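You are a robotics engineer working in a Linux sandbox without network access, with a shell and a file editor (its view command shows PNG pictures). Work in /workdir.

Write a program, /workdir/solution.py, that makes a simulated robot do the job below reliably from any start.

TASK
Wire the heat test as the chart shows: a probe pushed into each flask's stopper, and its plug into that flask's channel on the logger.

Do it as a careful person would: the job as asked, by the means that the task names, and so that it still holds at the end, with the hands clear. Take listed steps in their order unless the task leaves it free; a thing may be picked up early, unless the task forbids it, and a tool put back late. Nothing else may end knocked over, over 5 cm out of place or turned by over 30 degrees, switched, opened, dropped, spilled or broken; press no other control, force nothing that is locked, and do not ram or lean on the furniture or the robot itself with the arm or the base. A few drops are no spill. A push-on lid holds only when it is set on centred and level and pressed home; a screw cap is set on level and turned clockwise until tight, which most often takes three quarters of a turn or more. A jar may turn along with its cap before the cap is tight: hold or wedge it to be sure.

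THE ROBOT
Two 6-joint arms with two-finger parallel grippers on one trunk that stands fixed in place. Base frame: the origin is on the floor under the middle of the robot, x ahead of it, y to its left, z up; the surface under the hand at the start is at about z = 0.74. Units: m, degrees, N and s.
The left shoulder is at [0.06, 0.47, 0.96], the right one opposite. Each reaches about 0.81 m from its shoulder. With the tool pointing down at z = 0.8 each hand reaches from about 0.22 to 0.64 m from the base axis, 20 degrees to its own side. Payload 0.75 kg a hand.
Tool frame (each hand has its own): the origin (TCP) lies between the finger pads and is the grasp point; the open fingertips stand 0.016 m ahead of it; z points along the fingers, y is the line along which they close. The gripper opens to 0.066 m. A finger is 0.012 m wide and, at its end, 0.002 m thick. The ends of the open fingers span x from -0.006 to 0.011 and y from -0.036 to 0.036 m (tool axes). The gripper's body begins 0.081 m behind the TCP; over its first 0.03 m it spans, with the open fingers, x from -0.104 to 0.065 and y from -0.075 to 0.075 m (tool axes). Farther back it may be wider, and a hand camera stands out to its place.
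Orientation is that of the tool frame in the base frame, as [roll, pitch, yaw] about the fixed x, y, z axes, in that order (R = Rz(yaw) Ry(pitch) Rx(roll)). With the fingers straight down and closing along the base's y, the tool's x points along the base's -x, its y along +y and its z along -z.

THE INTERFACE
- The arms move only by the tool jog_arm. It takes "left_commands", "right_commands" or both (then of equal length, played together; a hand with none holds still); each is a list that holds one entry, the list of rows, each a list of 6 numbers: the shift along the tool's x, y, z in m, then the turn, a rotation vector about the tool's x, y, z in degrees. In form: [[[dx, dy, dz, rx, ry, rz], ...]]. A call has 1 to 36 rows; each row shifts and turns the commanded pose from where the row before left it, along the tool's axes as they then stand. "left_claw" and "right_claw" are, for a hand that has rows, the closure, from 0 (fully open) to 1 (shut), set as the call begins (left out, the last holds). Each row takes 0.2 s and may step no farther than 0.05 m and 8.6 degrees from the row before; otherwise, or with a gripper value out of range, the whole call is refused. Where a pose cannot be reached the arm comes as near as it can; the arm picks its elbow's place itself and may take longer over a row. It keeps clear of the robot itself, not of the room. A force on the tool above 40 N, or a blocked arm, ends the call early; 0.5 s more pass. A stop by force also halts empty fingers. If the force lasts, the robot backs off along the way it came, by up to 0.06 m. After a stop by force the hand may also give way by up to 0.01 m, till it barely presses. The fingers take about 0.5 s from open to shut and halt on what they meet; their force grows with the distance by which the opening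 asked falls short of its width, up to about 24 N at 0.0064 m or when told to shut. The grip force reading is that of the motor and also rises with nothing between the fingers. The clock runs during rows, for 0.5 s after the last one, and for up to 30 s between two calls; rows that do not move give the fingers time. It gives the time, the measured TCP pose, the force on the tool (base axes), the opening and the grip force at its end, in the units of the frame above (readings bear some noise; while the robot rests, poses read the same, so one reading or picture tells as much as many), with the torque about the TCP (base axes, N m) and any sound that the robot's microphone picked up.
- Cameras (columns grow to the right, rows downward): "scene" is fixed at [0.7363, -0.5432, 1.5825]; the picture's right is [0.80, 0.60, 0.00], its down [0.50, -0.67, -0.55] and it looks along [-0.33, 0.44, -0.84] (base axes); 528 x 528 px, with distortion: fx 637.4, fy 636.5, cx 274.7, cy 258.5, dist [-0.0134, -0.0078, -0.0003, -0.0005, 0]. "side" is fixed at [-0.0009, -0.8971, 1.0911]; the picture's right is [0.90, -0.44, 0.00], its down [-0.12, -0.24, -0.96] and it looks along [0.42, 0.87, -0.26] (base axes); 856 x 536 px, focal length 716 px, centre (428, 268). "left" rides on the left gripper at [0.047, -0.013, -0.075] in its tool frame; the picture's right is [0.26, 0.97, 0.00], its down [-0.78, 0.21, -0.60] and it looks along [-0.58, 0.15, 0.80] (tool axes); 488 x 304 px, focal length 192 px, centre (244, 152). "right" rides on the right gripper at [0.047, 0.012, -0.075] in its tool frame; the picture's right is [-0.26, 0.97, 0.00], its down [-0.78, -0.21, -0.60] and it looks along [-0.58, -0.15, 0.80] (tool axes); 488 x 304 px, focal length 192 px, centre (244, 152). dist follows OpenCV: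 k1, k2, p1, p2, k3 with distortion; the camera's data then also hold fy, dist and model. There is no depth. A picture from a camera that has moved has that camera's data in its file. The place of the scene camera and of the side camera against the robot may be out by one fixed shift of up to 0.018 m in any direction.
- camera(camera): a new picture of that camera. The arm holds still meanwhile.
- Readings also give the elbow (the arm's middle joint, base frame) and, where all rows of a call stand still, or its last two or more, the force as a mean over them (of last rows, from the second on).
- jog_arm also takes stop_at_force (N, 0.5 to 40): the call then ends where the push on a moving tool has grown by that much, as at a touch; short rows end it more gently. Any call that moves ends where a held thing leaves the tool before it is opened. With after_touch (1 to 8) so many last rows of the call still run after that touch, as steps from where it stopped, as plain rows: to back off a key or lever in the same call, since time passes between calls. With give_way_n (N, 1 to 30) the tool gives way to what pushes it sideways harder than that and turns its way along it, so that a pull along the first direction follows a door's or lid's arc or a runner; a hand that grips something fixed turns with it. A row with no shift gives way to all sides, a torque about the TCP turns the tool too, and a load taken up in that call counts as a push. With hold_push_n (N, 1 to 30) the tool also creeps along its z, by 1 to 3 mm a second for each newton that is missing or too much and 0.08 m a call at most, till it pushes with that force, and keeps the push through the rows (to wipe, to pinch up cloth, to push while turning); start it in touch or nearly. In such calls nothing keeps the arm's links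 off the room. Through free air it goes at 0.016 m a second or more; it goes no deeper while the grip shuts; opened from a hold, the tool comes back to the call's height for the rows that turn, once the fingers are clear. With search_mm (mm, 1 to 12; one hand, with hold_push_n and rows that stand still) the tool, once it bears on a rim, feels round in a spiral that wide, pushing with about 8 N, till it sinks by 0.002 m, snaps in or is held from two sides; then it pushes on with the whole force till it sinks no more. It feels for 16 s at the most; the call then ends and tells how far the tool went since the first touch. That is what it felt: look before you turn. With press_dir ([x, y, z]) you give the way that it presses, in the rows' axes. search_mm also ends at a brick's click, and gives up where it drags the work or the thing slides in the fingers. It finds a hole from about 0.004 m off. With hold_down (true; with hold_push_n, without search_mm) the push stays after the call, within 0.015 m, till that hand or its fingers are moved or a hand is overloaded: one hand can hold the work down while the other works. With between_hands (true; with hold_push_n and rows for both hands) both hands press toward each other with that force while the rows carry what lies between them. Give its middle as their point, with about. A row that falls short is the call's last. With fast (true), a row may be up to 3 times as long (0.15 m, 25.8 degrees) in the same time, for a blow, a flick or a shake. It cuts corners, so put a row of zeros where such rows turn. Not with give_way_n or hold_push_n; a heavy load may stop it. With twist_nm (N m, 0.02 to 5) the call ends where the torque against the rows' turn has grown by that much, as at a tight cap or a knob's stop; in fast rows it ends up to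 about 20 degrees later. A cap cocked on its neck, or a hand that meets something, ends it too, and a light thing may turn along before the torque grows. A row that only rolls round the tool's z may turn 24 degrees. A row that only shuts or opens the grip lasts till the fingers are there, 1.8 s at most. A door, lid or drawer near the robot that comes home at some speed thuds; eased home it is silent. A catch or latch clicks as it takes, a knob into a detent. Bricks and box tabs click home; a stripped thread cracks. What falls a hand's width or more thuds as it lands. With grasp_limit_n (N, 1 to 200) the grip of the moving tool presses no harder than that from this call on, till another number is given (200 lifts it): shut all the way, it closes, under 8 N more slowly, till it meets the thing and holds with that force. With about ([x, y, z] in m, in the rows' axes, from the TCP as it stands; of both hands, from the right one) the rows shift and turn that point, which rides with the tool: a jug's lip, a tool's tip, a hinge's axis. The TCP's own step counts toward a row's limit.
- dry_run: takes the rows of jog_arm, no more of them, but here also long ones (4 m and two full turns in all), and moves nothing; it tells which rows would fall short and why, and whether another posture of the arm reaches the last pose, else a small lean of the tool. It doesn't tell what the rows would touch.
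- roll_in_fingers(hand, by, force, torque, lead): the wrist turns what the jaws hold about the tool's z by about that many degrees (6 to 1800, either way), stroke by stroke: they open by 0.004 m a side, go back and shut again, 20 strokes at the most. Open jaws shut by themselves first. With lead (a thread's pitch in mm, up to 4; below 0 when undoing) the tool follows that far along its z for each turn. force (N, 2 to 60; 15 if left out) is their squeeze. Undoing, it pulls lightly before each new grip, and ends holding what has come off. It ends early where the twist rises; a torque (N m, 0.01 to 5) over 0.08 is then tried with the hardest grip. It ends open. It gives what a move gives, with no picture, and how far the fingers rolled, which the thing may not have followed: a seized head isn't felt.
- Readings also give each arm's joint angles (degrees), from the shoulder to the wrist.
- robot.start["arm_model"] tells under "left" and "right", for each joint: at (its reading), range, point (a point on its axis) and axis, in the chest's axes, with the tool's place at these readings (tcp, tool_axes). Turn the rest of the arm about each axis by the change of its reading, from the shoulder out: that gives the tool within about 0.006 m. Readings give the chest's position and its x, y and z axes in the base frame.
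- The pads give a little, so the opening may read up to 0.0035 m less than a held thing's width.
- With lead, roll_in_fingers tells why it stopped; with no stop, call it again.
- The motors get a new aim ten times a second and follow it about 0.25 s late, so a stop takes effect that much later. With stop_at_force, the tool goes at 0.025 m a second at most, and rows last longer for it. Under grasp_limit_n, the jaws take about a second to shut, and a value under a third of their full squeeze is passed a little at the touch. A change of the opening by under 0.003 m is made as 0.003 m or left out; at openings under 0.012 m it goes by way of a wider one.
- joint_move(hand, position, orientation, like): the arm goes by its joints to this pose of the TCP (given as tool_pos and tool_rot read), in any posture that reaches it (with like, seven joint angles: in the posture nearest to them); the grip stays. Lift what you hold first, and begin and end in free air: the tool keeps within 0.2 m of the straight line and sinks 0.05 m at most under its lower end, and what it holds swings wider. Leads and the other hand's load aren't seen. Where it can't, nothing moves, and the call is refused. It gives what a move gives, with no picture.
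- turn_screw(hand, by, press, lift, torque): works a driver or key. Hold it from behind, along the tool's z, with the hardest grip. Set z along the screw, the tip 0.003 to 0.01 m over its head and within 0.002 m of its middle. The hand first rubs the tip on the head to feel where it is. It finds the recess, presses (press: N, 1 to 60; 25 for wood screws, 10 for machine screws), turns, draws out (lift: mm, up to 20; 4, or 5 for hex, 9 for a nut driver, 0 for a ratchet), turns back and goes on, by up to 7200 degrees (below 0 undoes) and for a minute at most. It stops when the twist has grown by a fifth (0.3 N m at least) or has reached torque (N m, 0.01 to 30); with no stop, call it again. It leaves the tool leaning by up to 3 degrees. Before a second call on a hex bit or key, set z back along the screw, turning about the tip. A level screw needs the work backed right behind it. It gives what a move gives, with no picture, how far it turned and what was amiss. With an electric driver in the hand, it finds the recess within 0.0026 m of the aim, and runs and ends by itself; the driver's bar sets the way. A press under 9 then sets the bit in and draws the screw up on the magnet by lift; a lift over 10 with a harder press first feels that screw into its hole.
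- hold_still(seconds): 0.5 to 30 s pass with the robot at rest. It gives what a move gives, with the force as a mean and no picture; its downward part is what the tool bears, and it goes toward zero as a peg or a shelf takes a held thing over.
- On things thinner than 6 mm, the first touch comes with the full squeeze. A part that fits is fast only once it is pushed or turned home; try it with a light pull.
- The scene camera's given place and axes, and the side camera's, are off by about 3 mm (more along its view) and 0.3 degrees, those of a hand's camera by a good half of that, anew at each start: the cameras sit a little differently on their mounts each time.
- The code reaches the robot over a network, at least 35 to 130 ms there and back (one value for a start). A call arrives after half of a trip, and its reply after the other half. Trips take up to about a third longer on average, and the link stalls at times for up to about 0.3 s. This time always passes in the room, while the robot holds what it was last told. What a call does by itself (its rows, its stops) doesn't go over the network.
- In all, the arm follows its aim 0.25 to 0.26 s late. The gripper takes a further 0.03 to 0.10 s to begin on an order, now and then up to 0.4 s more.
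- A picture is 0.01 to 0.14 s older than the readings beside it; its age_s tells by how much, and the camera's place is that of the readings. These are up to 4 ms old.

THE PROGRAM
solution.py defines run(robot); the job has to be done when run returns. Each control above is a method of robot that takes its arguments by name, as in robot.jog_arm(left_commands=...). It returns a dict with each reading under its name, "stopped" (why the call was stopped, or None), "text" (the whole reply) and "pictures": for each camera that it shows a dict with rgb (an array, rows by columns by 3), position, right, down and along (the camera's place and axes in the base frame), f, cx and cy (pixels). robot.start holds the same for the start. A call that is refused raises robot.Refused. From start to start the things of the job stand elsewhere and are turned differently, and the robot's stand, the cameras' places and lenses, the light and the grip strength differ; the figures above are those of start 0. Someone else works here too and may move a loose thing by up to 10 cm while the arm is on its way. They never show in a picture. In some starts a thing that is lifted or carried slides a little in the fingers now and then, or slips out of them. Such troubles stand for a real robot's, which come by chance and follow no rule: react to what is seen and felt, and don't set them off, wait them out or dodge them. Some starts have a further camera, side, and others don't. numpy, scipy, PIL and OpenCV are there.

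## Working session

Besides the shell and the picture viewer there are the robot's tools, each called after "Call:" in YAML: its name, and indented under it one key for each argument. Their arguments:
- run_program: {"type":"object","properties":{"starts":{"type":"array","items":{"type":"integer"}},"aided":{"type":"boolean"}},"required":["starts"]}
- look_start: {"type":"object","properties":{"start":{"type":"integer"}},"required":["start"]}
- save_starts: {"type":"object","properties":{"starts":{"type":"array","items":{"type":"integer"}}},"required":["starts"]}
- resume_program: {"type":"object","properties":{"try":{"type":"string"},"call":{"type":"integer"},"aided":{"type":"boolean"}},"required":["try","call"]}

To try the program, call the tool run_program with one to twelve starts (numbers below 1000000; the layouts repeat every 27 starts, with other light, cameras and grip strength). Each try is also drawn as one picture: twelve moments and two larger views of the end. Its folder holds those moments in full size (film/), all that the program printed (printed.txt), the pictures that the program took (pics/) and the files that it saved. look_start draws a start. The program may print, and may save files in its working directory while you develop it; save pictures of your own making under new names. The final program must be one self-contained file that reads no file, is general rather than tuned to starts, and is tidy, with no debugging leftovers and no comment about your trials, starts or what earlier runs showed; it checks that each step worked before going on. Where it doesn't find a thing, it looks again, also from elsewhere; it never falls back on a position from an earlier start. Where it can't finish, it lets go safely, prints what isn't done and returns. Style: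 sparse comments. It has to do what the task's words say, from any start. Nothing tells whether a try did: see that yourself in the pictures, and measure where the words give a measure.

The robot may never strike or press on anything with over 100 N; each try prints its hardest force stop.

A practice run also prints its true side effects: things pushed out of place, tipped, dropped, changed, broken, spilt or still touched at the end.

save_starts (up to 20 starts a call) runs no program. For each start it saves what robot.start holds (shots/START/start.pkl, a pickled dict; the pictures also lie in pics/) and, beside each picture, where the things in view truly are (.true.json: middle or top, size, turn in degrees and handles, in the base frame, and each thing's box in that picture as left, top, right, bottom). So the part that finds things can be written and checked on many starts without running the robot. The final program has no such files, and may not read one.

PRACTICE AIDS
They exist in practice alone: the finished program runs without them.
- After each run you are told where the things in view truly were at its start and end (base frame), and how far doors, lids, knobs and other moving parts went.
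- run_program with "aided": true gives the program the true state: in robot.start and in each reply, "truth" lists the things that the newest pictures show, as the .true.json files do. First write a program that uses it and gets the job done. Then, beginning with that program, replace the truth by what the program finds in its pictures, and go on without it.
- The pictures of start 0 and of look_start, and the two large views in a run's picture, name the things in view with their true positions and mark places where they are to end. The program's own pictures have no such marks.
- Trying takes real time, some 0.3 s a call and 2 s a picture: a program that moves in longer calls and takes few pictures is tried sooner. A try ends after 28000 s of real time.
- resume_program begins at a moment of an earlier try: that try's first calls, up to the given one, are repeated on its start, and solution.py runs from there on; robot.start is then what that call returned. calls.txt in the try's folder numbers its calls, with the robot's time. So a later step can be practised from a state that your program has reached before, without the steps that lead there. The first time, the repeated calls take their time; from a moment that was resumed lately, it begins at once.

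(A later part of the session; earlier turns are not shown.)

```bash
cd /workdir && wc -l src/*.py && cat src/i_job.py
```

```text
   85 src/a_geom.py
  172 src/b_arm.py
  154 src/c_shot.py
  279 src/d_find.py
  115 src/d_read.py
  204 src/e_room.py
  206 src/f_grasp.py
  185 src/g_fit.py
  195 src/h_loose.py
  205 src/i_job.py
 1800 total


# x, y, z, yaw, tilt and bank of the left hand; the right one mirrors them.
SURVEY = [(0.30, 0.20, 1.05, 0, -10, 0), (0.40, 0.16, 1.04, -30, -15, 0), (0.42, 0.14, 1.00, -15, 20, 0),
          (0.34, 0.20, 1.00, 10, 35, 0), (0.42, 0.30, 1.08, -35, 30, 0), (0.36, 0.36, 1.12, -40, 0, -20),
          (0.42, 0.40, 1.02, 0, -15, 0), (0.28, 0.40, 1.00, 20, -20, 0), (0.30, 0.30, 0.98, -70, -35, 0),
          (0.38, 0.26, 1.00, -90, -45, 0), (0.36, 0.18, 1.06, -90, -20, 20), (0.30, 0.14, 1.10, -45, 5, 15)]


def sweep(arm, offset):
    """Pictures of the table from many sides."""
    arm.jaws(arm.OPENING)
    shots = [arm.shoot()]
    for x, y, z, yaw, tilt, bank in SURVEY:
        R = aimed(arm.sign * yaw * DEG, tilt * DEG, arm.sign * bank * DEG)
        q = arm.solve(pose(np.add([x, y, z], offset) * [1, arm.sign, 1], R))
        if arm.kin.room(q) > -4 * DEG:
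            arm.move(q, 0.035)
            shots.append(arm.shoot())
    return shots


def attempt(step, *args):
    """Run a step that the job can do without."""
    try:
        step(*args)
    except Trouble as trouble:
        print(f'Going on although {trouble}.')


class Job:
    def __init__(self, robot):
        self.arms = self.left, self.right = [Arm(robot, side) for side in ('left', 'right')]
        self.room = Room(self.arms)
        self.probes = self.plugs = None
        self.wiring = []
        self.partner = {}
        self.plugged = {}
        self.tries, self.lifted = Counter(), set()
        self.undone = []

    def survey(self):
        """Calibrate both arms, find the logger, the flasks and the leads, and read the chart."""
        for arm in self.arms:
            arm.move(arm.solve(parked(arm)), 0.035)
        for offset in ((0, 0, 0), (0.015, -0.03, 0.01), (-0.02, 0.03, 0.015), (0, -0.06, 0.02)):
            self.room, shots = Room(self.arms), []
            for arm in self.arms:
                shots += sweep(arm, offset)
                self.room.park(arm)
            try:
                return self.understand(shots)
            except Trouble as trouble:
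                print(f'Looking again: {trouble}.')
        raise Trouble('the bench could not be made out')

    def understand(self, shots):
        room, points = self.room, calibrate(self.arms, shots)
        room.sockets = find_sockets(shots, np.array([0.52, -0.08, room.table + LOGGER_HEIGHT]), (0.17, 0.42))
        if room.sockets is None:
            raise Trouble('the logger was not found')
        room.table = np.median(room.sockets[:, 2]) - LOGGER_HEIGHT
        holes = find_flasks(shots, np.array([0.54, 0.22, room.table + FLASK_HEIGHT]), (0.16, 0.36))
        room.holes = sorted(holes, key=lambda hole: length(hole - room.sockets[0]))
        room.chart = find_chart(points, room.logger_frame())
        room.marks = top_marks(shots, room.logger_frame(), 0.14)[0]
        room.clutter = find_clutter(shots, room.table)
        self.wiring = read_chart(shots, room)
        self.probes, self.plugs = Loose(room, PROBE, self.left), Loose(room, PLUG, self.right)
        for loose in (self.probes, self.plugs):
            loose.note(shots, len(self.wiring))
        debug('table', room.table, 'wiring', np.array(self.wiring).T.tolist(), [[p.centre[:2].round(3).tolist() for p in l.parts.values()] for l in (self.probes, self.plugs)])

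    def tether(self, probe):
        """Where the other end of a probe's lead is held fast, if it is."""
        for socket, number in self.plugged.items():
            if number == probe:
                return self.room.sockets[socket] + (PLUG.body + BOOT) * Z
        return self.plugs.where() if self.plugs.held else None

    def next_plug(self):
        """The plug in sight that lies farthest back, unless another lead runs along it or it has given trouble."""
        plugs = self.plugs

        def cost(number):
            centre = plugs.parts[number].centre
            crowded = any(lead_distance(centre, other) < 0.02 for other in plugs.others(number))
            stuck = not (plugs.plan(number, False) or plugs.plan(number, True))
            return 0.1 * crowded + 0.04 * self.tries[number] + stuck - centre[0]

        if not plugs.scan([]) and not plugs.scan(plugs.parts):
            raise Trouble('a plug was not found')
        return min(plugs.seen, key=cost)

    def tug(self):
        """Lift the held plug until one probe follows; returns that probe's number."""
        probes, plugs = self.probes, self.plugs
        free = [n for n in probes.parts if n not in self.partner.values()]
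        if len(free) == 1:
            return free[0]
        for rise in (0.05, 0.04, 0.04, 0.03, 0.03):
            before, known = dict(probes.parts), probes.seen
            away = unit((plugs.where() - np.mean([before[n].centre for n in free], 0)) * [0.3, 1, 0])
            plugs.carry(shifted(self.right.tool(), 0.018 * away + rise * Z))
            known = known & probes.scan(free)
            gone = {n: (probes.parts[n].centre - before[n].centre) @ away for n in free}
            first, second = sorted(free, key=gone.get)[::-1][:2]
            if known >= set(free) and 0.009 < gone[first] < 0.06 and gone[second] < 0.4 * gone[first]:
                return first
        plugs.failed[plugs.held.number].append(plugs.held.grasp)
        raise Trouble('no single probe followed a plug')

    def carry_lead(self, probe_pose, plug_pose):
        """Carry both ends of a lead in turns, the probe going ahead as far as the lead allows."""
        probe_way, plug_way = self.probes.way(probe_pose, plug_pose[:3, 3]), self.plugs.way(plug_pose, self.probes.where())
        while probe_way or plug_way:
            slack = probe_way and length(self.left.tool(probe_way[0])[:3, 3] - self.right.tool()[:3, 3]) < SPAN + 0.01
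            loose, way = (self.probes, probe_way) if slack or not plug_way else (self.plugs, plug_way)
            loose.arm.move(way.pop(0), 0.022)
            debug('  carry', loose.kind.name, loose.where().round(2), round(length(self.probes.where() - self.plugs.where()), 2), loose.arm.force)
            loose.check_grip()
            if length(loose.arm.force[:2]) > 20:
                raise Trouble('a lead has caught on something')

    def peel(self, line):
        """Draw a lead that runs under the logger out toward the robot."""
        room = self.room
        if room.logger_distance(line).min() < 0.002:
            x, z = max(room.sockets[:, 0].min() - 0.22, 0.27), room.table + 0.06
            y = (self.probes.where() + self.plugs.where())[1] / 2
            debug('peel', x, y)
            self.carry_lead(*(loose.outward([x, y + loose.arm.sign * (SPAN + 0.03) / 2, z]) for loose in (self.probes, self.plugs)))

    def plug_in(self, socket):
        """Take a lead by both ends; the probe is held out, so that the lead hangs clear of the logger."""
        room, probes, plugs = self.room, self.probes, self.plugs
        probes.scan(probes.parts)
        room.follow_logger(self.right)
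        plug = self.next_plug()
        self.tries[plug] += 1
        plugs.take(plug)
        if plug not in self.partner:
            self.partner[plug] = self.tug()
            debug('partner', self.partner)
        probe, fitting = self.partner[plug], plugs.fitting(socket)
        aside = probes.parts[probe].centre[1] - 0.48
        if plugs.where()[1] > aside + 0.03:
            plugs.carry(plugs.outward([0.34, aside, room.table + 0.08]))
        probes.locate(probe)
        probes.pick_up(probe)
        if plug not in self.lifted:
            self.peel(np.linspace(plugs.parts[plug].centre, probes.parts[probe].centre))
            self.lifted.add(plug)
        anchor = fitting.spot + (PLUG.body + BOOT) * Z
        self.carry_lead(plan_hold_out(room, self.left, probes.held.grasp, anchor), fitting.hovering())
        home = plugs.insert(fitting, socket, probes.where())
        self.plugged[socket] = probe
        self.free_hands()
        return home

    def probe_in(self, socket, flask):
        probes, probe = self.probes, self.plugged[socket]
        probes.locate(probe)
        probes.take(probe, self.tether(probe))
        return probes.insert(probes.fitting(flask), flask, self.tether(probe))

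    def free_hands(self):
        """Put down or let go of whatever the fingers have."""
        for loose in (self.probes, self.plugs):
            if loose.held:
                attempt(loose.lay_down, self.tether(loose.held.number) if loose is self.probes else None)
            if loose.held or loose.arm.width < GAPE - 0.005:
                attempt(loose.release)

    def persist(self, what, step, *args):
        """Try a step until it works, and note it if it does not."""
        for _ in range(8):
            try:
                if step(*args):
                    return
                break
            except Trouble as trouble:
                print(f'Trying again with {what}: {trouble}.')
                self.free_hands()
        self.undone.append(what)

    def wire(self):
        for socket, _ in self.wiring:
            self.persist(f'the plug for socket {socket + 1}', self.plug_in, socket)
        attempt(self.room.park, self.right)
        for socket, flask in sorted(self.wiring, key=lambda pair: pair[1]):
            if socket in self.plugged:
                self.persist(f'the probe for socket {socket + 1}', self.probe_in, socket, flask)
        attempt(self.room.park, self.left)


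def run(robot):
    job = Job(robot)
    try:
        job.survey()
    except Trouble as trouble:
        print(f'Nothing is wired: {trouble}.')
        return
    job.wire()
    print('Not done: ' + ', '.join(job.undone) + '.' if job.undone else 'All leads are wired as the chart shows.')
```

```bash
cd /workdir && cat src/h_loose.py src/g_fit.py
```

```text
class Loose:
    """The parts of one kind that are not yet in place, each under a number that stays with it, and their arm."""

    def __init__(self, room, kind, arm):
        self.room, self.kind, self.arm = room, kind, arm
        self.parts, self.seen = {}, set()
        self.failed = defaultdict(list)
        self.missed = np.zeros(3)
        self.held = None

    def note(self, shots, count):
        """Number the parts that these pictures show, and keep numbers for those still to be found."""
        centre = np.array([0.38, 0.32 * self.arm.sign, self.room.table + RADIUS])
        parts = distinct([part for shot in shots if shot.arm is self.arm for part in self.find(shot, centre, (0.22, 0.32))])
        self.parts = dict(enumerate((parts + [Part(centre, self.arm.sign * Y, 0)] * count)[:count]))

    def others(self, number):
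        return [part for n, part in self.parts.items() if n != number]

    def plan(self, number, working):
        return plan_grasp(self.room, self.arm, self.kind, self.parts[number], self.others(number), working, self.failed[number])

    def find(self, shot, centre, half):
        parts = find_parts(shot, self.kind, np.r_[centre[:2], self.room.table + RADIUS], half)
        return [part for part in parts if part.score > 0.25 and self.room.distance(part.centre + 0.02 * Z) > 0]

    def look(self, points, used, found):
        """Take one more picture of some of these points; returns those that it could not show."""
        shot, rest = self.room.look_at(self.arm, points, used)
        if shot:
            found[:] = distinct(found + self.find(shot, shot.origin, 0.28))
        return rest

    def match(self, found):
        """Give the found parts their numbers, so that as few as possible have moved."""
        if not found:
            return {}
        numbers = list(self.parts)
        cost = [[np.sqrt(length(old.centre - new.centre) + 0.02 * length(old.axis - new.axis) + 0.002) - 0.01 * new.score
                 for new in found] for old in self.parts.values()]
        return {numbers[i]: found[j] for i, j in zip(*linear_sum_assignment(cost))}

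    def scan(self, wanted):
        """Bring the places up to date, searching ever wider until the wanted parts are seen; returns the numbers seen."""
        found, used = [], []
        points = np.array([part.centre for part in self.parts.values()])
        while len(points) and len(found) < len(self.parts):
            points = self.look(points, used, found)
        moved = [(self.parts[n].centre, part.centre) for n, part in self.match(found).items()]
        moved = [old for old, new in moved if length(new - old) > 0.05]
        if moved:
            self.look(np.array(moved), used, found)
        for reach, looks in ((0.0, 2), (0.12, 4), (0.35, 8), (1.0, 12)):
            missing = [number for number in self.parts if number not in self.match(found)]
            if not missing or (reach > 0.12 and not set(missing) & set(wanted)):
                break
            centres = np.array([self.parts[number].centre for number in missing])
            grid = sheet([0.2, -0.62, centres[0, 2]], X, Y, (0.56, 1.25), 0.05).reshape(-1, 3)
            points = np.vstack([centres, grid[(length(grid[:, None] - centres).min(1) < reach) & (self.room.distance(grid) > 0)]])
            for _ in range(looks):
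                if len(points) and len(found) < len(self.parts):
                    points = self.look(points, used, found)
        seen = self.match(found)
        debug('scan', self.kind.name, len(used), 'looks;', {n: ((seen[n].centre - p.centre)[:2] * 1e3).round().tolist() if n in seen else None for n, p in self.parts.items()}, len(found))
        self.parts.update(seen)
        self.seen = set(seen)
        return self.seen

    def pinch(self, number, grasp):
        """Come down on a part, looking again on the way, shut the fingers on it and lift it a little."""
        arm, kind = self.arm, self.kind

        def above(height):
            part = self.parts[number]
            return peering(arm, grasp_pose(kind, part.centre, part.axis, grasp)[0], height)

        def look_again():
            old = self.parts[number]
            near = [part for part in self.find(arm.shoot(), old.centre, 0.012) if part.axis @ old.axis > 0.95]
            debug('refind', near and (((near[0].centre - old.centre) * 1e3).round(1), round(np.cross(old.axis, near[0].axis)[2] / DEG, 1), round(near[0].score, 1)))
            if near:
                self.parts[number] = near[0]
            elif length(old.centre - self.missed) > 0.006:
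                self.missed = old.centre
                raise Trouble(f'a {kind.name} is not where it was')

        debug('== grasp', kind.name, number, self.parts[number].centre[:2], self.parts[number].axis[:2].round(2), (np.array(grasp[:3]) / DEG).round())
        hold = grasp_pose(kind, Z, X, grasp)[1]
        self.failed[number].append(grasp)
        arm.jaws(GAPE)
        self.room.travel(arm, above(0.05))
        look_again()
        arm.glide(above(0.022))
        look_again()
        arm.glide(above(0.006))
        arm.settle(above(0), hold.front, 0.0015)
        debug('down', ((apply(arm.tool(), hold.front) - apply(above(0), hold.front)) * 1e3).round(1), arm.force)
        arm.jaws(0)
        debug('width', arm.width)
        if not arm.holds():
            raise Trouble(f'the fingers did not close on a {kind.name} alone')
        self.held = Held(number, grasp, hold)
        arm.glide(backed_off(arm.tool(), 0.02))
        self.check_grip()
        self.failed[number].clear()

    def check_grip(self):
        if not self.arm.holds():
            raise Trouble(f'a {self.kind.name} has slipped out')

    def where(self):
        """The middle of the held part."""
        front, axis = self.held.hold
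        return apply(self.arm.tool(), front - self.kind.body / 2 * axis)

    def carry(self, T, tether=None):
        self.room.travel(self.arm, T, part_points(self.kind, *self.held.hold), tether)
        self.check_grip()

    def outward(self, centre):
        """The hand pose that holds the part at a place, with its tip to the hand's own side."""
        T = grasp_pose(self.kind, np.array(centre), heading(self.arm.sign * np.radians([90, 75, 60, 45])), self.held.grasp)[0]
        return T[(self.arm.kin.room(self.arm.solve(T)) > 8 * DEG).argmax()]

    def way(self, T, tether):
        """Joint angles, some centimetres apart, that carry the held part to a pose if the other hand makes room."""
        arm, steps = self.arm, [self.arm.q]
        stops = self.room.route(arm, T, part_points(self.kind, *self.held.hold), tether, alone=True)
        if not stops:
            raise Trouble(f'no free way for a {self.kind.name}')
        for q in stops:
            far = length(arm.tool(q)[:3, 3] - arm.tool(steps[-1])[:3, 3])
            steps += list(np.linspace(steps[-1], q, 2 + int(far / 0.06))[1:])
        return steps[1:]

    def release(self):
        arm, self.held = self.arm, None
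        arm.jaws(max(GAPE, arm.width + 0.005))
        if arm.tool()[2, 3] < self.room.table + 0.05:
            arm.glide(backed_off(arm.tool(), 0.04))

    def lay_down(self, tether=None):
        """Put the held part on a free place where it is easy to take."""
        self.check_grip()
        number, grasp, _ = self.held
        part = plan_place(self.room, self.arm, self.kind, self.parts[number], self.others(number), grasp, tether)
        debug('lay', self.kind.name, number, part.centre[:2], part.axis[:2].round(2), tether is None or round(length(part.centre - tether), 2))
        T = grasp_pose(self.kind, part.centre, part.axis, grasp)[0]
        self.carry(backed_off(T, 0.035), tether)
        self.parts[number] = part
        self.arm.glide(backed_off(T, 0.012))
        self.arm.glide(shifted(T, 0.002 * Z), 0.004)
        self.release()

    def pick_up(self, number):
        """Pick a part up in whatever way is easiest."""
        plans = [plan for plan in (self.plan(number, False), self.plan(number, True)) if plan]
        if not plans:
            raise Trouble(f'a {self.kind.name} lies where it cannot be gripped')
        self.pinch(number, min(plans, key=lambda plan: plan[1])[0])

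    def take(self, number, tether=None):
        """Pick a part up for its insertion; one that lies awkwardly is first laid elsewhere."""
        fine, rough = self.plan(number, True), self.plan(number, False)
        debug('plans', fine and round(fine[1]), rough and round(rough[1]))
        if not fine or (rough and fine[1] > rough[1] + 25):
            self.pick_up(number)
            self.lay_down(tether)
            self.locate(number)
            fine = self.plan(number, True)
        if not fine:
            raise Trouble(f'a {self.kind.name} lies where it cannot be gripped')
        self.pinch(number, fine[0])

    def locate(self, number):
        if number not in self.scan([number]):
            raise Trouble(f'a {self.kind.name} was not found')

    def fitting(self, index):
        """Raise the held part, and see how it lies in the hand."""
        self.arm.glide(shifted(self.arm.tool(), max(self.room.table + 0.06 - self.where()[2], 0) * Z), 0.015)
        self.check_grip()
        hold = measure_hold([self.arm.shoot()], self.kind, self.held.hold)[0]
        return Fitting(self.room, self.arm, self.kind, hold, self.room.opening(self.kind, index))

    def insert(self, fitting, index, tether):
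        """Put the held part into an opening; True if it went home."""
        fitting.enter(tether)
        home = fitting.seat()
        self.room.standing.append((self.kind, index))
        del self.parts[self.held.number]
        self.held = None
        return home


def upright(yaw, hold):
    """The hand's orientation that points a held part straight down."""
    R = aimed(yaw, np.arctan2(hold.axis[0], hold.axis[2]))
    return rotation(np.cross(R @ hold.axis, -Z)) @ R


class Fitting:
    """Puts the part that an arm holds into the opening at a spot."""

    def __init__(self, room, arm, kind, hold, spot):
        self.room, self.arm, self.kind, self.spot = room, arm, kind, spot
        self.sag = arm.sag()
        yaws = np.radians(np.arange(-60, 61, 5))
        R = np.array([upright(yaw, hold) for yaw in yaws])
        high, low = (arm.solve(placed(hold.front, spot + up * Z, R)) for up in (kind.pin + 0.02, 0.008))
        slack = np.minimum(arm.kin.room(high), arm.kin.room(low)) / DEG
        ok = np.flatnonzero(slack > 2)
        if not len(ok):
            raise Trouble(f'the opening for a {kind.name} is out of reach')
        gap = room.clearance(arm, low[ok], GAPE, alone=True)
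        self.yaw = yaws[ok[(np.minimum(slack[ok], 25) - 0.2 * abs(yaws[ok] / DEG) + 3000 * np.minimum(gap, 0.008)).argmax()]]
        self.ahead, self.aside = heading(self.yaw), heading(self.yaw + arm.sign * np.pi / 2)
        self.take(hold)
        debug('yaw', round(self.yaw / DEG), 'slack', slack[yaws == self.yaw].round(), 'gap', gap[yaws[ok] == self.yaw])

    def take(self, hold):
        self.hold, self.tip, self.R = hold, hold.front + self.kind.pin * hold.axis, upright(self.yaw, hold)
        if not 0.007 < (hold.front - [-0.004, 0, 0.016]) @ hold.axis < self.kind.body - 0.006:
            raise Trouble(f'a {self.kind.name} has slid in the fingers')

    def where(self):
        return apply(self.arm.tool(), self.tip)

    def local(self, v):
        return (np.array([self.ahead, self.aside, Z]) @ v * 1e3).round(1)

    def at(self, place):
        return placed(self.tip, place, self.R)

    def hovering(self):
        """A pose well above the opening."""
        T = self.at(self.spot + np.outer([0.13, 0.1, 0.07], Z) - 0.04 * self.ahead)
        return T[(self.arm.kin.room(self.arm.solve(T)) > 3 * DEG).argmax()]

    def line_up(self, tether, short):
        """Hold the tip before plain ground beside the opening and measure both; None if one is in doubt."""
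        shots, tip = [], self.tip
        sight = self.R @ unit(self.tip - self.arm.eye()[:3, 3])
        aside = np.sign(self.kind.beside) * (self.kind.opening[0] * 1.7 + 0.006) * self.aside
        for side, back in ((1, 0.05), (-0.9, 0.04), (1, 0.03)):
            T = self.at(self.spot + side * aside - back * sight - short * self.kind.pin * self.ahead)
            if not shots:
                self.room.travel(self.arm, T, part_points(self.kind, *self.hold), tether)
            self.arm.glide(T)
            shots.append(self.arm.shoot())
        if not self.arm.holds():
            raise Trouble(f'a {self.kind.name} has slipped out')
        hold, tip_seen = measure_hold(shots, self.kind, self.hold)
        self.take(hold)
        near = self.spot
        if self.kind is PLUG:
            motion = self.room.logger_motion(shots)
            if motion is None or length(apply(motion, near) - near) > 0.015:
                raise Trouble('the logger has moved')
            near = apply(motion, near)
        seen = [(shot, find_spot(shot, near, self.kind.opening, 0.009, 3)) for shot in shots]
        debug('spots', [None if s is None else ((s - self.spot) * 1e3).round(1).tolist()[:2] for _, s in seen])
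        debug('lead on it', lead_on(self, shots))
        seen = [(shot.origin, unit(spot - shot.origin)) for shot, spot in seen if spot is not None]
        if len(seen) >= 2 and tip_seen and length(self.tip - tip) < 0.006:
            return np.median([origin + ray * (ray @ (self.spot - origin)) for origin, ray in seen], 0)

    def press(self, axis, force, by):
        """Step down while bearing on the tip with a force; returns how far it sank."""
        arm, start = self.arm, self.where()
        T = self.at(np.r_[(start + axis)[:2] / 2, start[2] - by])
        arm.move(arm.solve(T), 0.006, self.sag + arm.sag_under(self.tip, force))
        return (start - self.where())[2]

    def tap(self, place, floor):
        """Let the tip down on a place; True if it goes on to the floor instead of bearing."""
        self.arm.glide(self.at(place + 0.008 * Z))
        self.arm.settle(self.at(place + 0.005 * Z), self.tip, 0.0015, 2)
        self.sag, pressed = self.arm.sag(), 0
        while pressed < (0.005 if self.arm.force[2] > 5 else 0.01) and self.where()[2] > floor:
            height = self.where()[2] - 0.0018
            self.arm.glide(self.at(np.r_[place[:2], height]), 0.004)
            pressed = max(0, pressed + self.where()[2] - height)
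        debug('tap', self.local(self.where() - place), self.arm.force)
        return self.where()[2] <= floor

    def lift_off(self):
        self.arm.relax(self.sag)
        self.arm.glide(self.at(self.where() + 0.005 * Z))

    def find_mouth(self, spot):
        """Touch down beside the opening, and see from there where the tip has to go; None if the part has shifted."""
        if self.tap(spot + self.kind.beside * self.aside - 0.06 * self.kind.pin * self.ahead, spot[2] - 0.008):
            self.lift_off()
            return None
        level, shot = self.where()[2], self.arm.shoot()
        self.lift_off()
        sight = unit(spot - shot.origin)
        mouth = find_spot(shot, spot + sight * (level - spot[2]) / sight[2], self.kind.opening, 0.005, 3)
        shift = rear_shift(shot, self.kind, self.hold)
        debug('mouth', None if mouth is None else self.local(mouth - spot), 'shift', round(shift * 1e3, 1))
        return mouth if abs(shift) < 0.0015 else None

    def feel_for(self, mouth, doubt):
        """Tap where the opening is likeliest, ruling out each place that bears; True once the tip is in."""
        spring = (0.0007 + 0.022 * self.kind.pin) * unit((self.arm.kin.shoulder - mouth) * [1, 1, 0])
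        points, floor = level_sheet(mouth, 0.007, 0.00025), mouth[2] - self.kind.play
        chance = np.exp(-(length(points - mouth - np.mean([spring] + self.arm.offsets, 0)) / doubt) ** 2)
        for _ in range(6):
            place = points.reshape(-1, 3)[ndimage.gaussian_filter(chance, 3).argmax()]
            self.tap(place, floor)
            for force in (5, 6, 7, 8):
                if floor < self.where()[2] < mouth[2] - 0.0006:
                    self.press(self.where(), -force * Z, self.kind.play / 2)
                    debug('  chamfer', self.local(self.where() - mouth))
            debug('  aim', self.local(place - mouth), 'at', self.local(self.where() - mouth))
            if self.where()[2] <= floor:
                self.spot = place
                self.arm.offsets.append(((place + self.where()) / 2 - mouth) * [1, 1, 0])
                return True
            chance *= 1 - 0.85 * np.exp(-(length((points - (place + self.where()) / 2)[..., :2]) / 0.0011) ** 4)
            self.lift_off()
        return False

    def enter(self, tether):
        """Get the tip into the opening, whose place is then known."""
        for short, doubt in zip((0.12, 0.12, 0.02, 0.22, 0.12), (0.0019, 0.0028, 0.0022, 0.0036, 0.0028)):
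            spot = self.line_up(tether, short)
            mouth = None if spot is None else self.find_mouth(spot)
            if mouth is not None and self.feel_for(mouth, doubt):
                return
        raise Trouble(f'a {self.kind.name} did not find its opening')

    def push(self):
        """Push straight down, rocking the part when it sticks; True if it snapped home."""
        force, sunk, snapped = 3, 0.002, False
        for step in range(70):
            rock = 0.4 * max(force - 7, 0) * heading(self.yaw + np.pi + 2.4 * step)
            sunk = self.press(self.spot, rock - force * Z, np.clip(1.5 * sunk, 0.001, 0.005))
            force = max(0, force + 3 - 1200 * sunk)
            short = self.where()[2] - self.spot[2] + self.kind.pin
            debug('  push', self.local(self.where() - self.spot), self.arm.force, round(force), (rotation_vector(self.arm.tool()[:3, :3] @ self.R.T) / DEG).round(1), self.arm.snapped)
            if length((self.where() - self.spot)[:2]) > 0.008:
                self.lift_off()
                raise Trouble(f'a {self.kind.name} went past its opening')
            if snapped or short < -0.005 or force > (17 if short < 0.001 else 27) or length(self.arm.force) > 32:
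                break
            snapped = self.arm.snapped
        return snapped or self.arm.snapped

    def let_go(self):
        """Open the fingers and draw them back from around the standing part."""
        self.arm.relax(self.sag)
        self.arm.jaws(GAPE)
        self.arm.glide(shifted(self.arm.tool(), 0.004 * Z - 0.03 * self.ahead))
        self.arm.glide(shifted(self.arm.tool(), 0.01 * Z - 0.04 * self.ahead), 0.02)

    def seat(self):
        """Push the part home and let go; take a new grip and push again while it stands proud."""
        snapped, before = False, np.inf
        for _ in range(4):
            snapped |= self.push()
            self.let_go()
            self.arm.jaws(self.arm.OPENING)
            proud = stands_proud(self.arm.shoot(), self.kind, self.spot)
            debug('seat', snapped, round(proud * 1e3, 1))
            if proud < 0.0015 + 0.0006 * snapped or (snapped and before - 0.001 < proud < 0.004):
                return True
            before = proud
            T = self.at(self.spot + (proud - self.kind.pin) * Z)
            self.arm.jaws(GAPE)
            self.arm.glide(shifted(T, 0.002 * Z - 0.025 * self.ahead))
            self.arm.glide(T)
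            self.arm.settle(T, self.hold.front, 0.001)
            self.sag = self.arm.sag()
            self.arm.jaws(0)
        self.let_go()
        return False
```

```bash
cd /workdir && cat src/a_geom.py src/b_arm.py src/e_room.py
```

```text
"""Wires the heat test: each lead's plug into a logger channel, its probe into that channel's flask."""
from collections import Counter, defaultdict, namedtuple

import cv2
import numpy as np
from scipy import ndimage
from scipy.optimize import least_squares, linear_sum_assignment
from scipy.spatial import KDTree
from scipy.spatial.transform import Rotation
from scipy.special import expit

X, Y, Z = np.eye(3)
DEG = np.pi / 180


class Trouble(Exception):
    """A step did not work out."""


def unit(v):
    return v / np.linalg.norm(v, axis=-1, keepdims=True)


def length(v):
    return np.linalg.norm(v, axis=-1)


def heading(angle):
    return np.stack([np.cos(angle), np.sin(angle), 0 * np.asarray(angle)], -1)


def wrap(angle):
    return (angle + np.pi) % (2 * np.pi) - np.pi


def turn(axis, angle):
    """Rotation matrices about one unit axis."""
    k = np.cross(np.eye(3), axis)
    angle = np.asarray(angle, float)[..., None, None]
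    return np.eye(3) + np.sin(angle) * k + (1 - np.cos(angle)) * (k @ k)


def rotation(vector):
    return Rotation.from_rotvec(vector).as_matrix()


def rotation_vector(R):
    return Rotation.from_matrix(R).as_rotvec()


def pose(p, R=np.eye(3)):
    p = np.asarray(p, float)
    T = np.zeros(np.broadcast_shapes(p.shape[:-1], R.shape[:-2]) + (4, 4))
    T[..., :3, :3], T[..., :3, 3], T[..., 3, 3] = R, p, 1
    return T


def inverse(T):
    R = np.swapaxes(T[..., :3, :3], -1, -2)
    return pose(-(R @ T[..., :3, 3:])[..., 0], R)


def apply(T, points):
    return np.asarray(points) @ np.swapaxes(T[..., :3, :3], -1, -2) + (
        T[..., None, :3, 3] if T.ndim > 2 and np.ndim(points) > 1 else T[..., :3, 3])


def shifted(T, by):
    return pose(by) @ T


def backed_off(T, height):
    """The higher tool pose from which the hand comes down without moving along its line of closing."""
    across = T[..., :3, 1]
    return shifted(T, height * unit(Z - across * across[..., 2:]))


def placed(tool_point, at, R):
    """The tool pose with orientation R that puts a point of the tool frame at a place."""
    return pose(at - R @ tool_point, R)


def aimed(yaw, tilt, bank=0.0):
    """Fingers down, then tilted forward, banked and yawed."""
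    return turn(Z, yaw) @ turn(X, bank) @ turn(Y, -np.asarray(tilt)) @ np.diag([-1.0, 1, -1])


class Kinematics:
    """Closed-form model of one arm; angles are waist, shoulder, elbow, roll, pitch, roll."""
    SIGN = np.array([-1, 1, 1, -1, 1, -1])
    FLANGE = turn(Y, np.pi / 2)

    def __init__(self, model, chest):
        moving = [i for i, (low, high) in enumerate(model['range']) if high > low]
        points = np.array(model['point'])[moving] + chest
        tool = pose(model['tcp'] + chest, np.array(model['tool_axes']).T)
        self.shoulder = points[1]
        self.links = length(np.diff([points[1], points[2], points[4], tool[:3, 3]], axis=0))
        zero = self.solve(tool) - self.SIGN * np.radians(model['at'])[moving]
        zero[[0, 3, 4, 5]] = 0
        limits = np.radians(model['range'])[moving] * self.SIGN[:, None] + zero[:, None]
        self.low, self.high = np.sort(limits).T

    def joints(self, q):
        """Elbow, wrist and tool pose."""
        q = np.moveaxis(q, -1, 0)
        R = turn(Z, q[0]) @ turn(Y, q[1])
        elbow = self.shoulder + self.links[0] * R[..., 0]
        R = R @ turn(Y, q[2])
        wrist = elbow + self.links[1] * R[..., 0]
        R = R @ turn(X, q[3]) @ turn(Y, q[4]) @ turn(X, q[5])
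        return elbow, wrist, pose(wrist + self.links[2] * R[..., 0], R @ self.FLANGE)

    def tool(self, q):
        return self.joints(q)[2]

    def solve(self, T):
        """Elbow-up angles with a positive wrist pitch; nan where the arm is too short."""
        a, b, c = self.links
        w = T[..., :3, 3] - c * T[..., :3, 2] - self.shoulder
        d = length(w)
        with np.errstate(invalid='ignore'):
            q0 = np.arctan2(w[..., 1], w[..., 0])
            q1 = -np.arcsin(w[..., 2] / d) - np.arccos((a * a + d * d - b * b) / (2 * a * d))
            q2 = np.arccos((d * d - a * a - b * b) / (2 * a * b))
            M = turn(Y, -q1 - q2) @ turn(Z, -q0) @ T[..., :3, :3] @ self.FLANGE.T
            return np.stack([q0, q1, q2, np.arctan2(M[..., 1, 0], -M[..., 2, 0]),
                             np.arccos(np.clip(M[..., 0, 0], -1, 1)),
                             np.arctan2(M[..., 0, 1], M[..., 0, 2])], -1)

    def room(self, q):
        """Least angle left before a joint limit, a straight elbow or a straight wrist."""
        room = np.minimum(np.minimum(q - self.low, self.high - q).min(-1),
                          np.minimum(q[..., 2], q[..., 4]) - 8 * DEG)
        return np.nan_to_num(room, nan=-1.0)


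class Arm:
    """One arm with its calibration; poses are true poses in the base frame."""
    OPENING = 0.066
    FRICTION = np.array([0.12, 0.72, 0.36, 0.18, 0.26, 0.08]) * DEG
    GIVE = np.array([0.2, 0.21, 0.19, 0.95, 0.39, 2.5]) * DEG  # for each N m

    def __init__(self, robot, side):
        self.robot, self.side = robot, side
        self.sign = 1 if side == 'left' else -1
        start = robot.start
        self.kin = Kinematics(start['arm_model'][side], np.array(start['chest position']))
        self.calibration = np.zeros(15)
        self.read(start)
        self.aim = self.q.copy()
        self.drag = np.zeros(6)
        self.mount = self.lens = None
        self.trail, self.offsets = [], []

    def read(self, reply):
        R = Rotation.from_euler('xyz', reply[self.side + '_tool_rot'], degrees=True).as_matrix()
        self.q = self.kin.solve(pose(reply[self.side + '_tool_pos'], R))
        self.width = reply[self.side + '_gripper_width']
        self.force = np.array(reply[self.side + '_wrist_force'])
        self.snapped = 'snap' in str(reply.get('heard'))

    def holds(self):
        return 0.0112 < self.width < 0.0155

    def tool(self, q=None, calibration=None):
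        c = self.calibration if calibration is None else calibration
        return shifted(self.kin.tool((self.q if q is None else q) + c[:6]), c[6:9])

    def eye(self, calibration=None):
        """The camera's pose in the tool frame."""
        c = self.calibration if calibration is None else calibration
        return self.mount @ pose(c[9:12], rotation(c[12:]))

    def solve(self, T):
        return self.kin.solve(shifted(T, -self.calibration[6:9])) - self.calibration[:6]

    def send(self, aims, width=None):
        """Play a list of commanded joint angles."""
        options = {} if width is None else {self.side + '_claw': float(np.clip(1 - width / self.OPENING, 0, 1))}
        for first in range(0, len(aims), 36):
            part = np.array(aims[first:first + 36])
            poses = self.kin.tool(np.vstack([self.aim, part]))
            steps = inverse(poses[:-1]) @ poses[1:]
            rows = np.hstack([steps[:, :3, 3], rotation_vector(steps[:, :3, :3]) / DEG])
            lead = self.aim - self.q
            try:
                reply = self.robot.jog_arm(**{self.side + '_commands': [rows.tolist()]}, **options)
            except self.robot.Refused as refusal:
                raise Trouble(f'a move was refused ({refusal})')
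            self.read(reply)
            self.aim = part[-1]
            self.drag = np.clip(self.drag + self.aim - self.q - lead, -self.FRICTION, self.FRICTION)
            if reply['stopped']:
                self.aim, self.drag = self.q.copy(), np.zeros(6)
                raise Trouble(f"the {self.side} arm was stopped ({reply['stopped']})")

    def steps_to(self, q, step):
        """Joint-space steps from the present command to q."""
        count = 1
        while True:
            aims = np.linspace(self.aim, q, count + 1)
            T = self.kin.tool(aims)
            steps = inverse(T[:-1]) @ T[1:]
            need = max(length(steps[:, :3, 3]).max() / step, np.abs(aims[1] - aims[0]).max() / (8 * DEG),
                       length(rotation_vector(steps[:, :3, :3])).max() / min(7.5 * DEG, 5 * step))
            if need <= 1:
                return aims[1:]
            count = max(count + 1, int(count * need))

    def move(self, q, step=0.03, sag=None):
        """Go to joint angles, leading each joint by its friction and its sag."""
        if not self.kin.room(q) > -6 * DEG:
            raise Trouble(f'a pose is out of reach of the {self.side} arm')
        error = q - self.q
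        drag = self.drag + (np.sign(error) * self.FRICTION - self.drag) * np.minimum(abs(error) / (0.1 * DEG), 1)
        if sag is None:
            sag = self.sag() * (1 if abs(error).max() < 6 * DEG else 0.3)
        self.send(self.steps_to(q + drag + sag, step))
        if length(self.tool()[:3, 3] - self.tool(q)[:3, 3]) > 0.04:
            self.relax(np.clip(sag, -1.5 * DEG, 1.5 * DEG))
            raise Trouble(f'the {self.side} arm was held back')

    def glide(self, T, step=0.01):
        self.move(self.solve(T), step)

    def settle(self, T, point, within, tries=3):
        """Correct until a point of the tool frame is where this pose puts it, or the hand bears on something."""
        for _ in range(tries):
            if length(apply(self.tool(), point) - apply(T, point)) < within or self.force[2] > 9:
                break
            self.glide(T, 0.004)

    def sag(self):
        """How far the command leads the joints, friction aside."""
        return self.aim - self.q - self.drag

    def sag_under(self, point, force):
        """The further sag with which a point of the tool frame exerts a force."""
        levers = (apply(self.tool(self.q + 1e-5 * np.eye(6)), point) - apply(self.tool(), point)) / 1e-5
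        return self.GIVE * (levers @ force)

    def relax(self, sag):
        """Take back any push that the command has built up since it had this sag."""
        self.send(self.steps_to(self.q + sag, 0.012))
        self.drag = np.zeros(6)

    def jaws(self, width):
        self.send([self.aim] * 4, width)

    def shoot(self):
        picture = self.robot.camera(camera=self.side)['pictures'][self.side]
        if self.mount is None:
            self.mount = inverse(self.kin.tool(self.q)) @ camera_pose(picture)
        shot = Shot(self, picture)
        self.lens = self.lens or shot
        return shot


def box_points(low, high, step=0.014):
    """Points on the faces of a box."""
    axes = [np.linspace(a, b, max(2, int((b - a) / step) + 2)) for a, b in zip(low, high)]
    points = np.stack(np.meshgrid(*axes), -1).reshape(-1, 3)
    return points[((points == low) | (points == high)).any(1)]


BODY = np.vstack([box_points((-0.032, -0.076, -0.111), (0.037, 0.076, -0.080), 0.02),
                  box_points((-0.106, -0.022, -0.138), (-0.050, 0.022, -0.094), 0.025),
                  box_points((0.036, -0.026, -0.090), (0.064, 0.026, -0.062), 0.03),
                  box_points((-0.040, -0.040, -0.235), (0.040, 0.040, -0.120), 0.05)])


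def finger_points(width):
    return np.array([(0.002 + x * (0.006 + min(0.36 * d, 0.022)), y * (width / 2 + thick), 0.016 - d)
                     for d in (0, 0.005, 0.012, 0.022, 0.035, 0.05, 0.065, 0.08) for x in (-1, 0, 1) for y in (-1, 1)
                     for thick in (0, 0.002 + min(0.5 * d, 0.036))])


def post_distance(points, top, radius):
    return np.maximum(length(points[..., :2] - top[:2]) - radius, points[..., 2] - top[2])


def rod_distance(points, a, b, radius):
    t = np.clip((points - a) @ (b - a) / ((b - a) @ (b - a)), 0, 1)
    return length(points - a - t[..., None] * (b - a)) - radius


def parked(arm):
    return pose([0.30, 0.42 * arm.sign, 1.08], aimed(0, 0))


class Room:
    """What the hands have to keep clear of."""
    DECK_FRONT, DECK_TOP = 0.18, 0.835

    def __init__(self, arms):
        self.arms = arms
        self.table = 0.74
        self.holes = []
        self.sockets = self.marks = self.chart = None
        self.standing = []
        self.clutter = np.zeros((0, 3))
        self.views = {}

    def other(self, arm):
        return self.arms[arm is self.arms[0]]

    def logger_frame(self):
        """At the middle of the sockets; x leads away from the robot."""
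        left = unit((self.sockets[0] - self.sockets[-1]) * [1, 1, 0])
        return pose(self.sockets.mean(0), np.c_[np.cross(left, Z), left, Z])

    def opening(self, kind, index):
        return (self.sockets if kind is PLUG else self.holes)[index]

    def logger_motion(self, shots):
        return match_logger(shots, self.logger_frame(), self.marks)

    def logger_distance(self, points):
        return (abs(apply(inverse(self.logger_frame()), points) - LOGGER_MIDDLE + LOGGER_HEIGHT * Z) - LOGGER_HALF).max(-1)

    def distance(self, points):
        """From points to the nearest thing that stands on the table or belongs to the robot's stand."""
        gaps = [np.maximum(points[..., 0] - self.DECK_FRONT, points[..., 2] - self.DECK_TOP)]
        gaps += [post_distance(points, arm.kin.shoulder + 0.04 * Z, 0.085) for arm in self.arms]
        for hole in self.holes:
            gaps += [post_distance(points, hole, STOPPER_RADIUS),
                     post_distance(points, hole - 0.016 * Z, FLASK_RADIUS + 0.003)]
        gaps += [post_distance(points, self.opening(kind, index) + (kind.body + BOOT) * Z, RADIUS) for kind, index in self.standing]
        if self.sockets is not None:
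            gaps.append(self.logger_distance(points))
        if self.chart is not None:
            foot, normal = self.chart
            gaps.append(np.maximum((points - foot) @ normal, points[..., 2] - foot[2] - 0.28))
        return np.min(gaps, 0)

    def in_sight(self, origin, points):
        """Whether nothing known stands between a camera and these points."""
        lines = points[..., None, :] + np.linspace(0.08, 0.85, 14)[:, None] * (origin - points)[..., None, :]
        return (self.distance(lines) > 0.004).all(-1)

    def clearance(self, arm, q, width, load=None, alone=False):
        """The least gap around the arm, its hand and its load for each row of joint angles."""
        elbow, wrist, tool = arm.kin.joints(q + arm.calibration[:6])
        fingers = finger_points(width) if load is None else np.vstack([finger_points(width), load])
        body = apply(tool, BODY)
        points = np.concatenate([body, apply(tool, fingers)], 1)
        forearm = np.linspace(elbow, wrist, 6, axis=1)
        gaps = [self.distance(points).min(1), self.distance(forearm).min(1) - 0.04,
                body[..., 2].min(1) - self.table, points[..., 2].min(1) - self.table + 0.008]
        if not alone:
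            other = self.other(arm)
            elbow, wrist, tool = other.kin.joints(other.q)
            both = np.concatenate([body[:, ::3], forearm], 1)
            gaps += [rod_distance(both, elbow, wrist, 0.08).min(1), rod_distance(both, wrist, tool[:3, 3], 0.11).min(1)]
        return np.min(gaps, 0)

    def passable(self, arm, stops, load, alone):
        """Whether a path through these joint angles stays clear, with more margin away from its ends."""
        q = np.vstack([np.linspace(a, b, 2 + int(abs(b - a).max() / (2.5 * DEG))) for a, b in zip(stops, stops[1:])])
        gap = self.clearance(arm, q, arm.width, load, alone)
        gone = np.r_[0, np.cumsum(length(np.diff(arm.kin.tool(q)[:, :3, 3], axis=0)))]
        ends = np.minimum(gap[0] + 0.25 * np.maximum(gone - 0.1, 0), gap[-1] + 0.25 * np.maximum(gone[-1] - gone - 0.1, 0))
        return (gap > np.minimum(0.022, 0.75 * ends - 0.002)).all()

    def route(self, arm, T, load=None, tether=None, alone=False):
        """Joint angles that lead over or around what is in the way, or None; tether is a place to stay near."""
        goal = arm.solve(T)

        def detours(T):
            found = [(0, [])]
            for up in (0.04, 0.09, 0.15, 0.22, 0.3):
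                for inward in (0, 0.4, 0.8):
                    p = T[:3, 3] + up * Z + inward * ([0.33, 0.3 * arm.sign, 0] - T[:3, 3] * [1, 1, 0])
                    if tether is not None:
                        slack = max(0.47, length(T[:3, 3] - tether) - 0.3 * up)
                        p = tether + unit(p - tether) * min(length(p - tether), slack)
                    q = arm.solve(pose(p, T[:3, :3]))
                    if arm.kin.room(q) > 2 * DEG and p[2] < 1.16:
                        found.append((length(p - T[:3, 3]), [q]))
            return found

        if arm.kin.room(goal) > 0:
            routes = [(a + b, out + back + [goal]) for a, out in detours(arm.tool()) for b, back in detours(T)]
            for _, stops in sorted(routes, key=lambda route: route[0]):
                if self.passable(arm, [arm.q] + stops, load, alone):
                    return stops

    def travel(self, arm, T, load=None, tether=None):
        """Carry the hand to a pose, if need be after moving the other hand aside or going back the way it came."""
        other, stops = self.other(arm), self.route(arm, T, load, tether)
        if not stops and not other.holds():
            self.follow(other, self.route(other, parked(other)) or [], 0.035)
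            stops = self.route(arm, T, load, tether)
        while not stops and arm.trail and self.clearance(arm, arm.q[None], arm.width, load) < 0.03:
            arm.move(arm.trail.pop(), 0.02)
            stops = self.route(arm, T, load, tether)
        if not stops:
            raise Trouble(f'no free way for the {arm.side} hand')
        self.follow(arm, stops, 0.035 if load is None else 0.022)

    def follow(self, arm, stops, step):
        arm.trail = [arm.q]
        for q in stops:
            arm.move(q, step)
            arm.trail.append(q)

    def park(self, arm):
        self.travel(arm, parked(arm))

    def viewpoint(self, arm, points, used):
        """The hand pose, away from the used ones, that shows most of these points on the table; and which it shows."""
        if arm not in self.views:
            x, y, z, yaw, tilt = (v.ravel() for v in np.meshgrid(
                np.arange(0.26, 0.62, 0.07), np.arange(-0.05, 0.56, 0.075), (0.22, 0.28, 0.34),
                np.radians([-90, -45, 0, 45, 90]), np.radians([-35, -15, 10])))
            T = pose(np.c_[x, arm.sign * y, self.table + z], aimed(yaw, tilt))
            T = T[arm.kin.room(arm.solve(T)) > 10 * DEG]
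            self.views[arm] = T[self.clearance(arm, arm.solve(T), arm.OPENING, alone=True) > 0.05]
        T = self.views[arm]
        cameras = T @ arm.eye()
        sights = cameras[:, None, :3, 3] - points
        shows = (length(sights) < 0.43) & (unit(sights)[..., 2] > 0.7)
        for corner in 0.036 * heading(np.arange(4) * np.pi / 2):
            local = apply(inverse(cameras), points + corner)
            shows &= arm.lens.free(arm.lens.centre + arm.lens.f * local[..., :2] / np.maximum(local[..., 2:], 1e-3))
        view, point = np.nonzero(shows)
        shows[view, point] = self.in_sight(cameras[view, :3, 3], points[point])
        worth = (shows * (1 + 0.1 / length(sights))).sum(1) - 0.2 * abs(arm.solve(T) - arm.q).max(1)
        best = np.argsort(-worth)[:200]
        worth[best] += 100 * (self.clearance(arm, arm.solve(T[best]), arm.OPENING, alone=not self.other(arm).holds()) > 0.03)
        for earlier in used:
            worth[length(cameras[:, :3, 3] - earlier) < 0.07] = -np.inf
        return T[worth.argmax()], shows[worth.argmax()]

    def look_at(self, arm, points, used):
        """A picture of some of these points from a new side, or None; and the points that it does not show."""
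        T, shown = self.viewpoint(arm, points, used)
        if not shown.any():
            return None, points[:0]
        if arm.width < arm.OPENING - 0.005:
            arm.jaws(arm.OPENING)
        self.travel(arm, T)
        shot = arm.shoot()
        used.append(shot.origin)
        return shot, points[~shown]

    def follow_logger(self, arm):
        """Bring the logger's place up to date."""
        shots, used = [], []
        for spread in (1, 1, 2, 2, 2):
            points = level_sheet(LOGGER_MIDDLE, spread * LOGGER_HALF[:2], 0.03).reshape(-1, 3)
            shot, _ = self.look_at(arm, apply(self.logger_frame(), points), used)
            shots += [shot] if shot else []
            motion = self.logger_motion(shots) if shot else None
            if motion is not None:
                moved = apply(motion, self.sockets)
                if length(moved - self.sockets).max() > 0.005:
                    self.sockets = moved
                return
        raise Trouble('the logger was not found')
```

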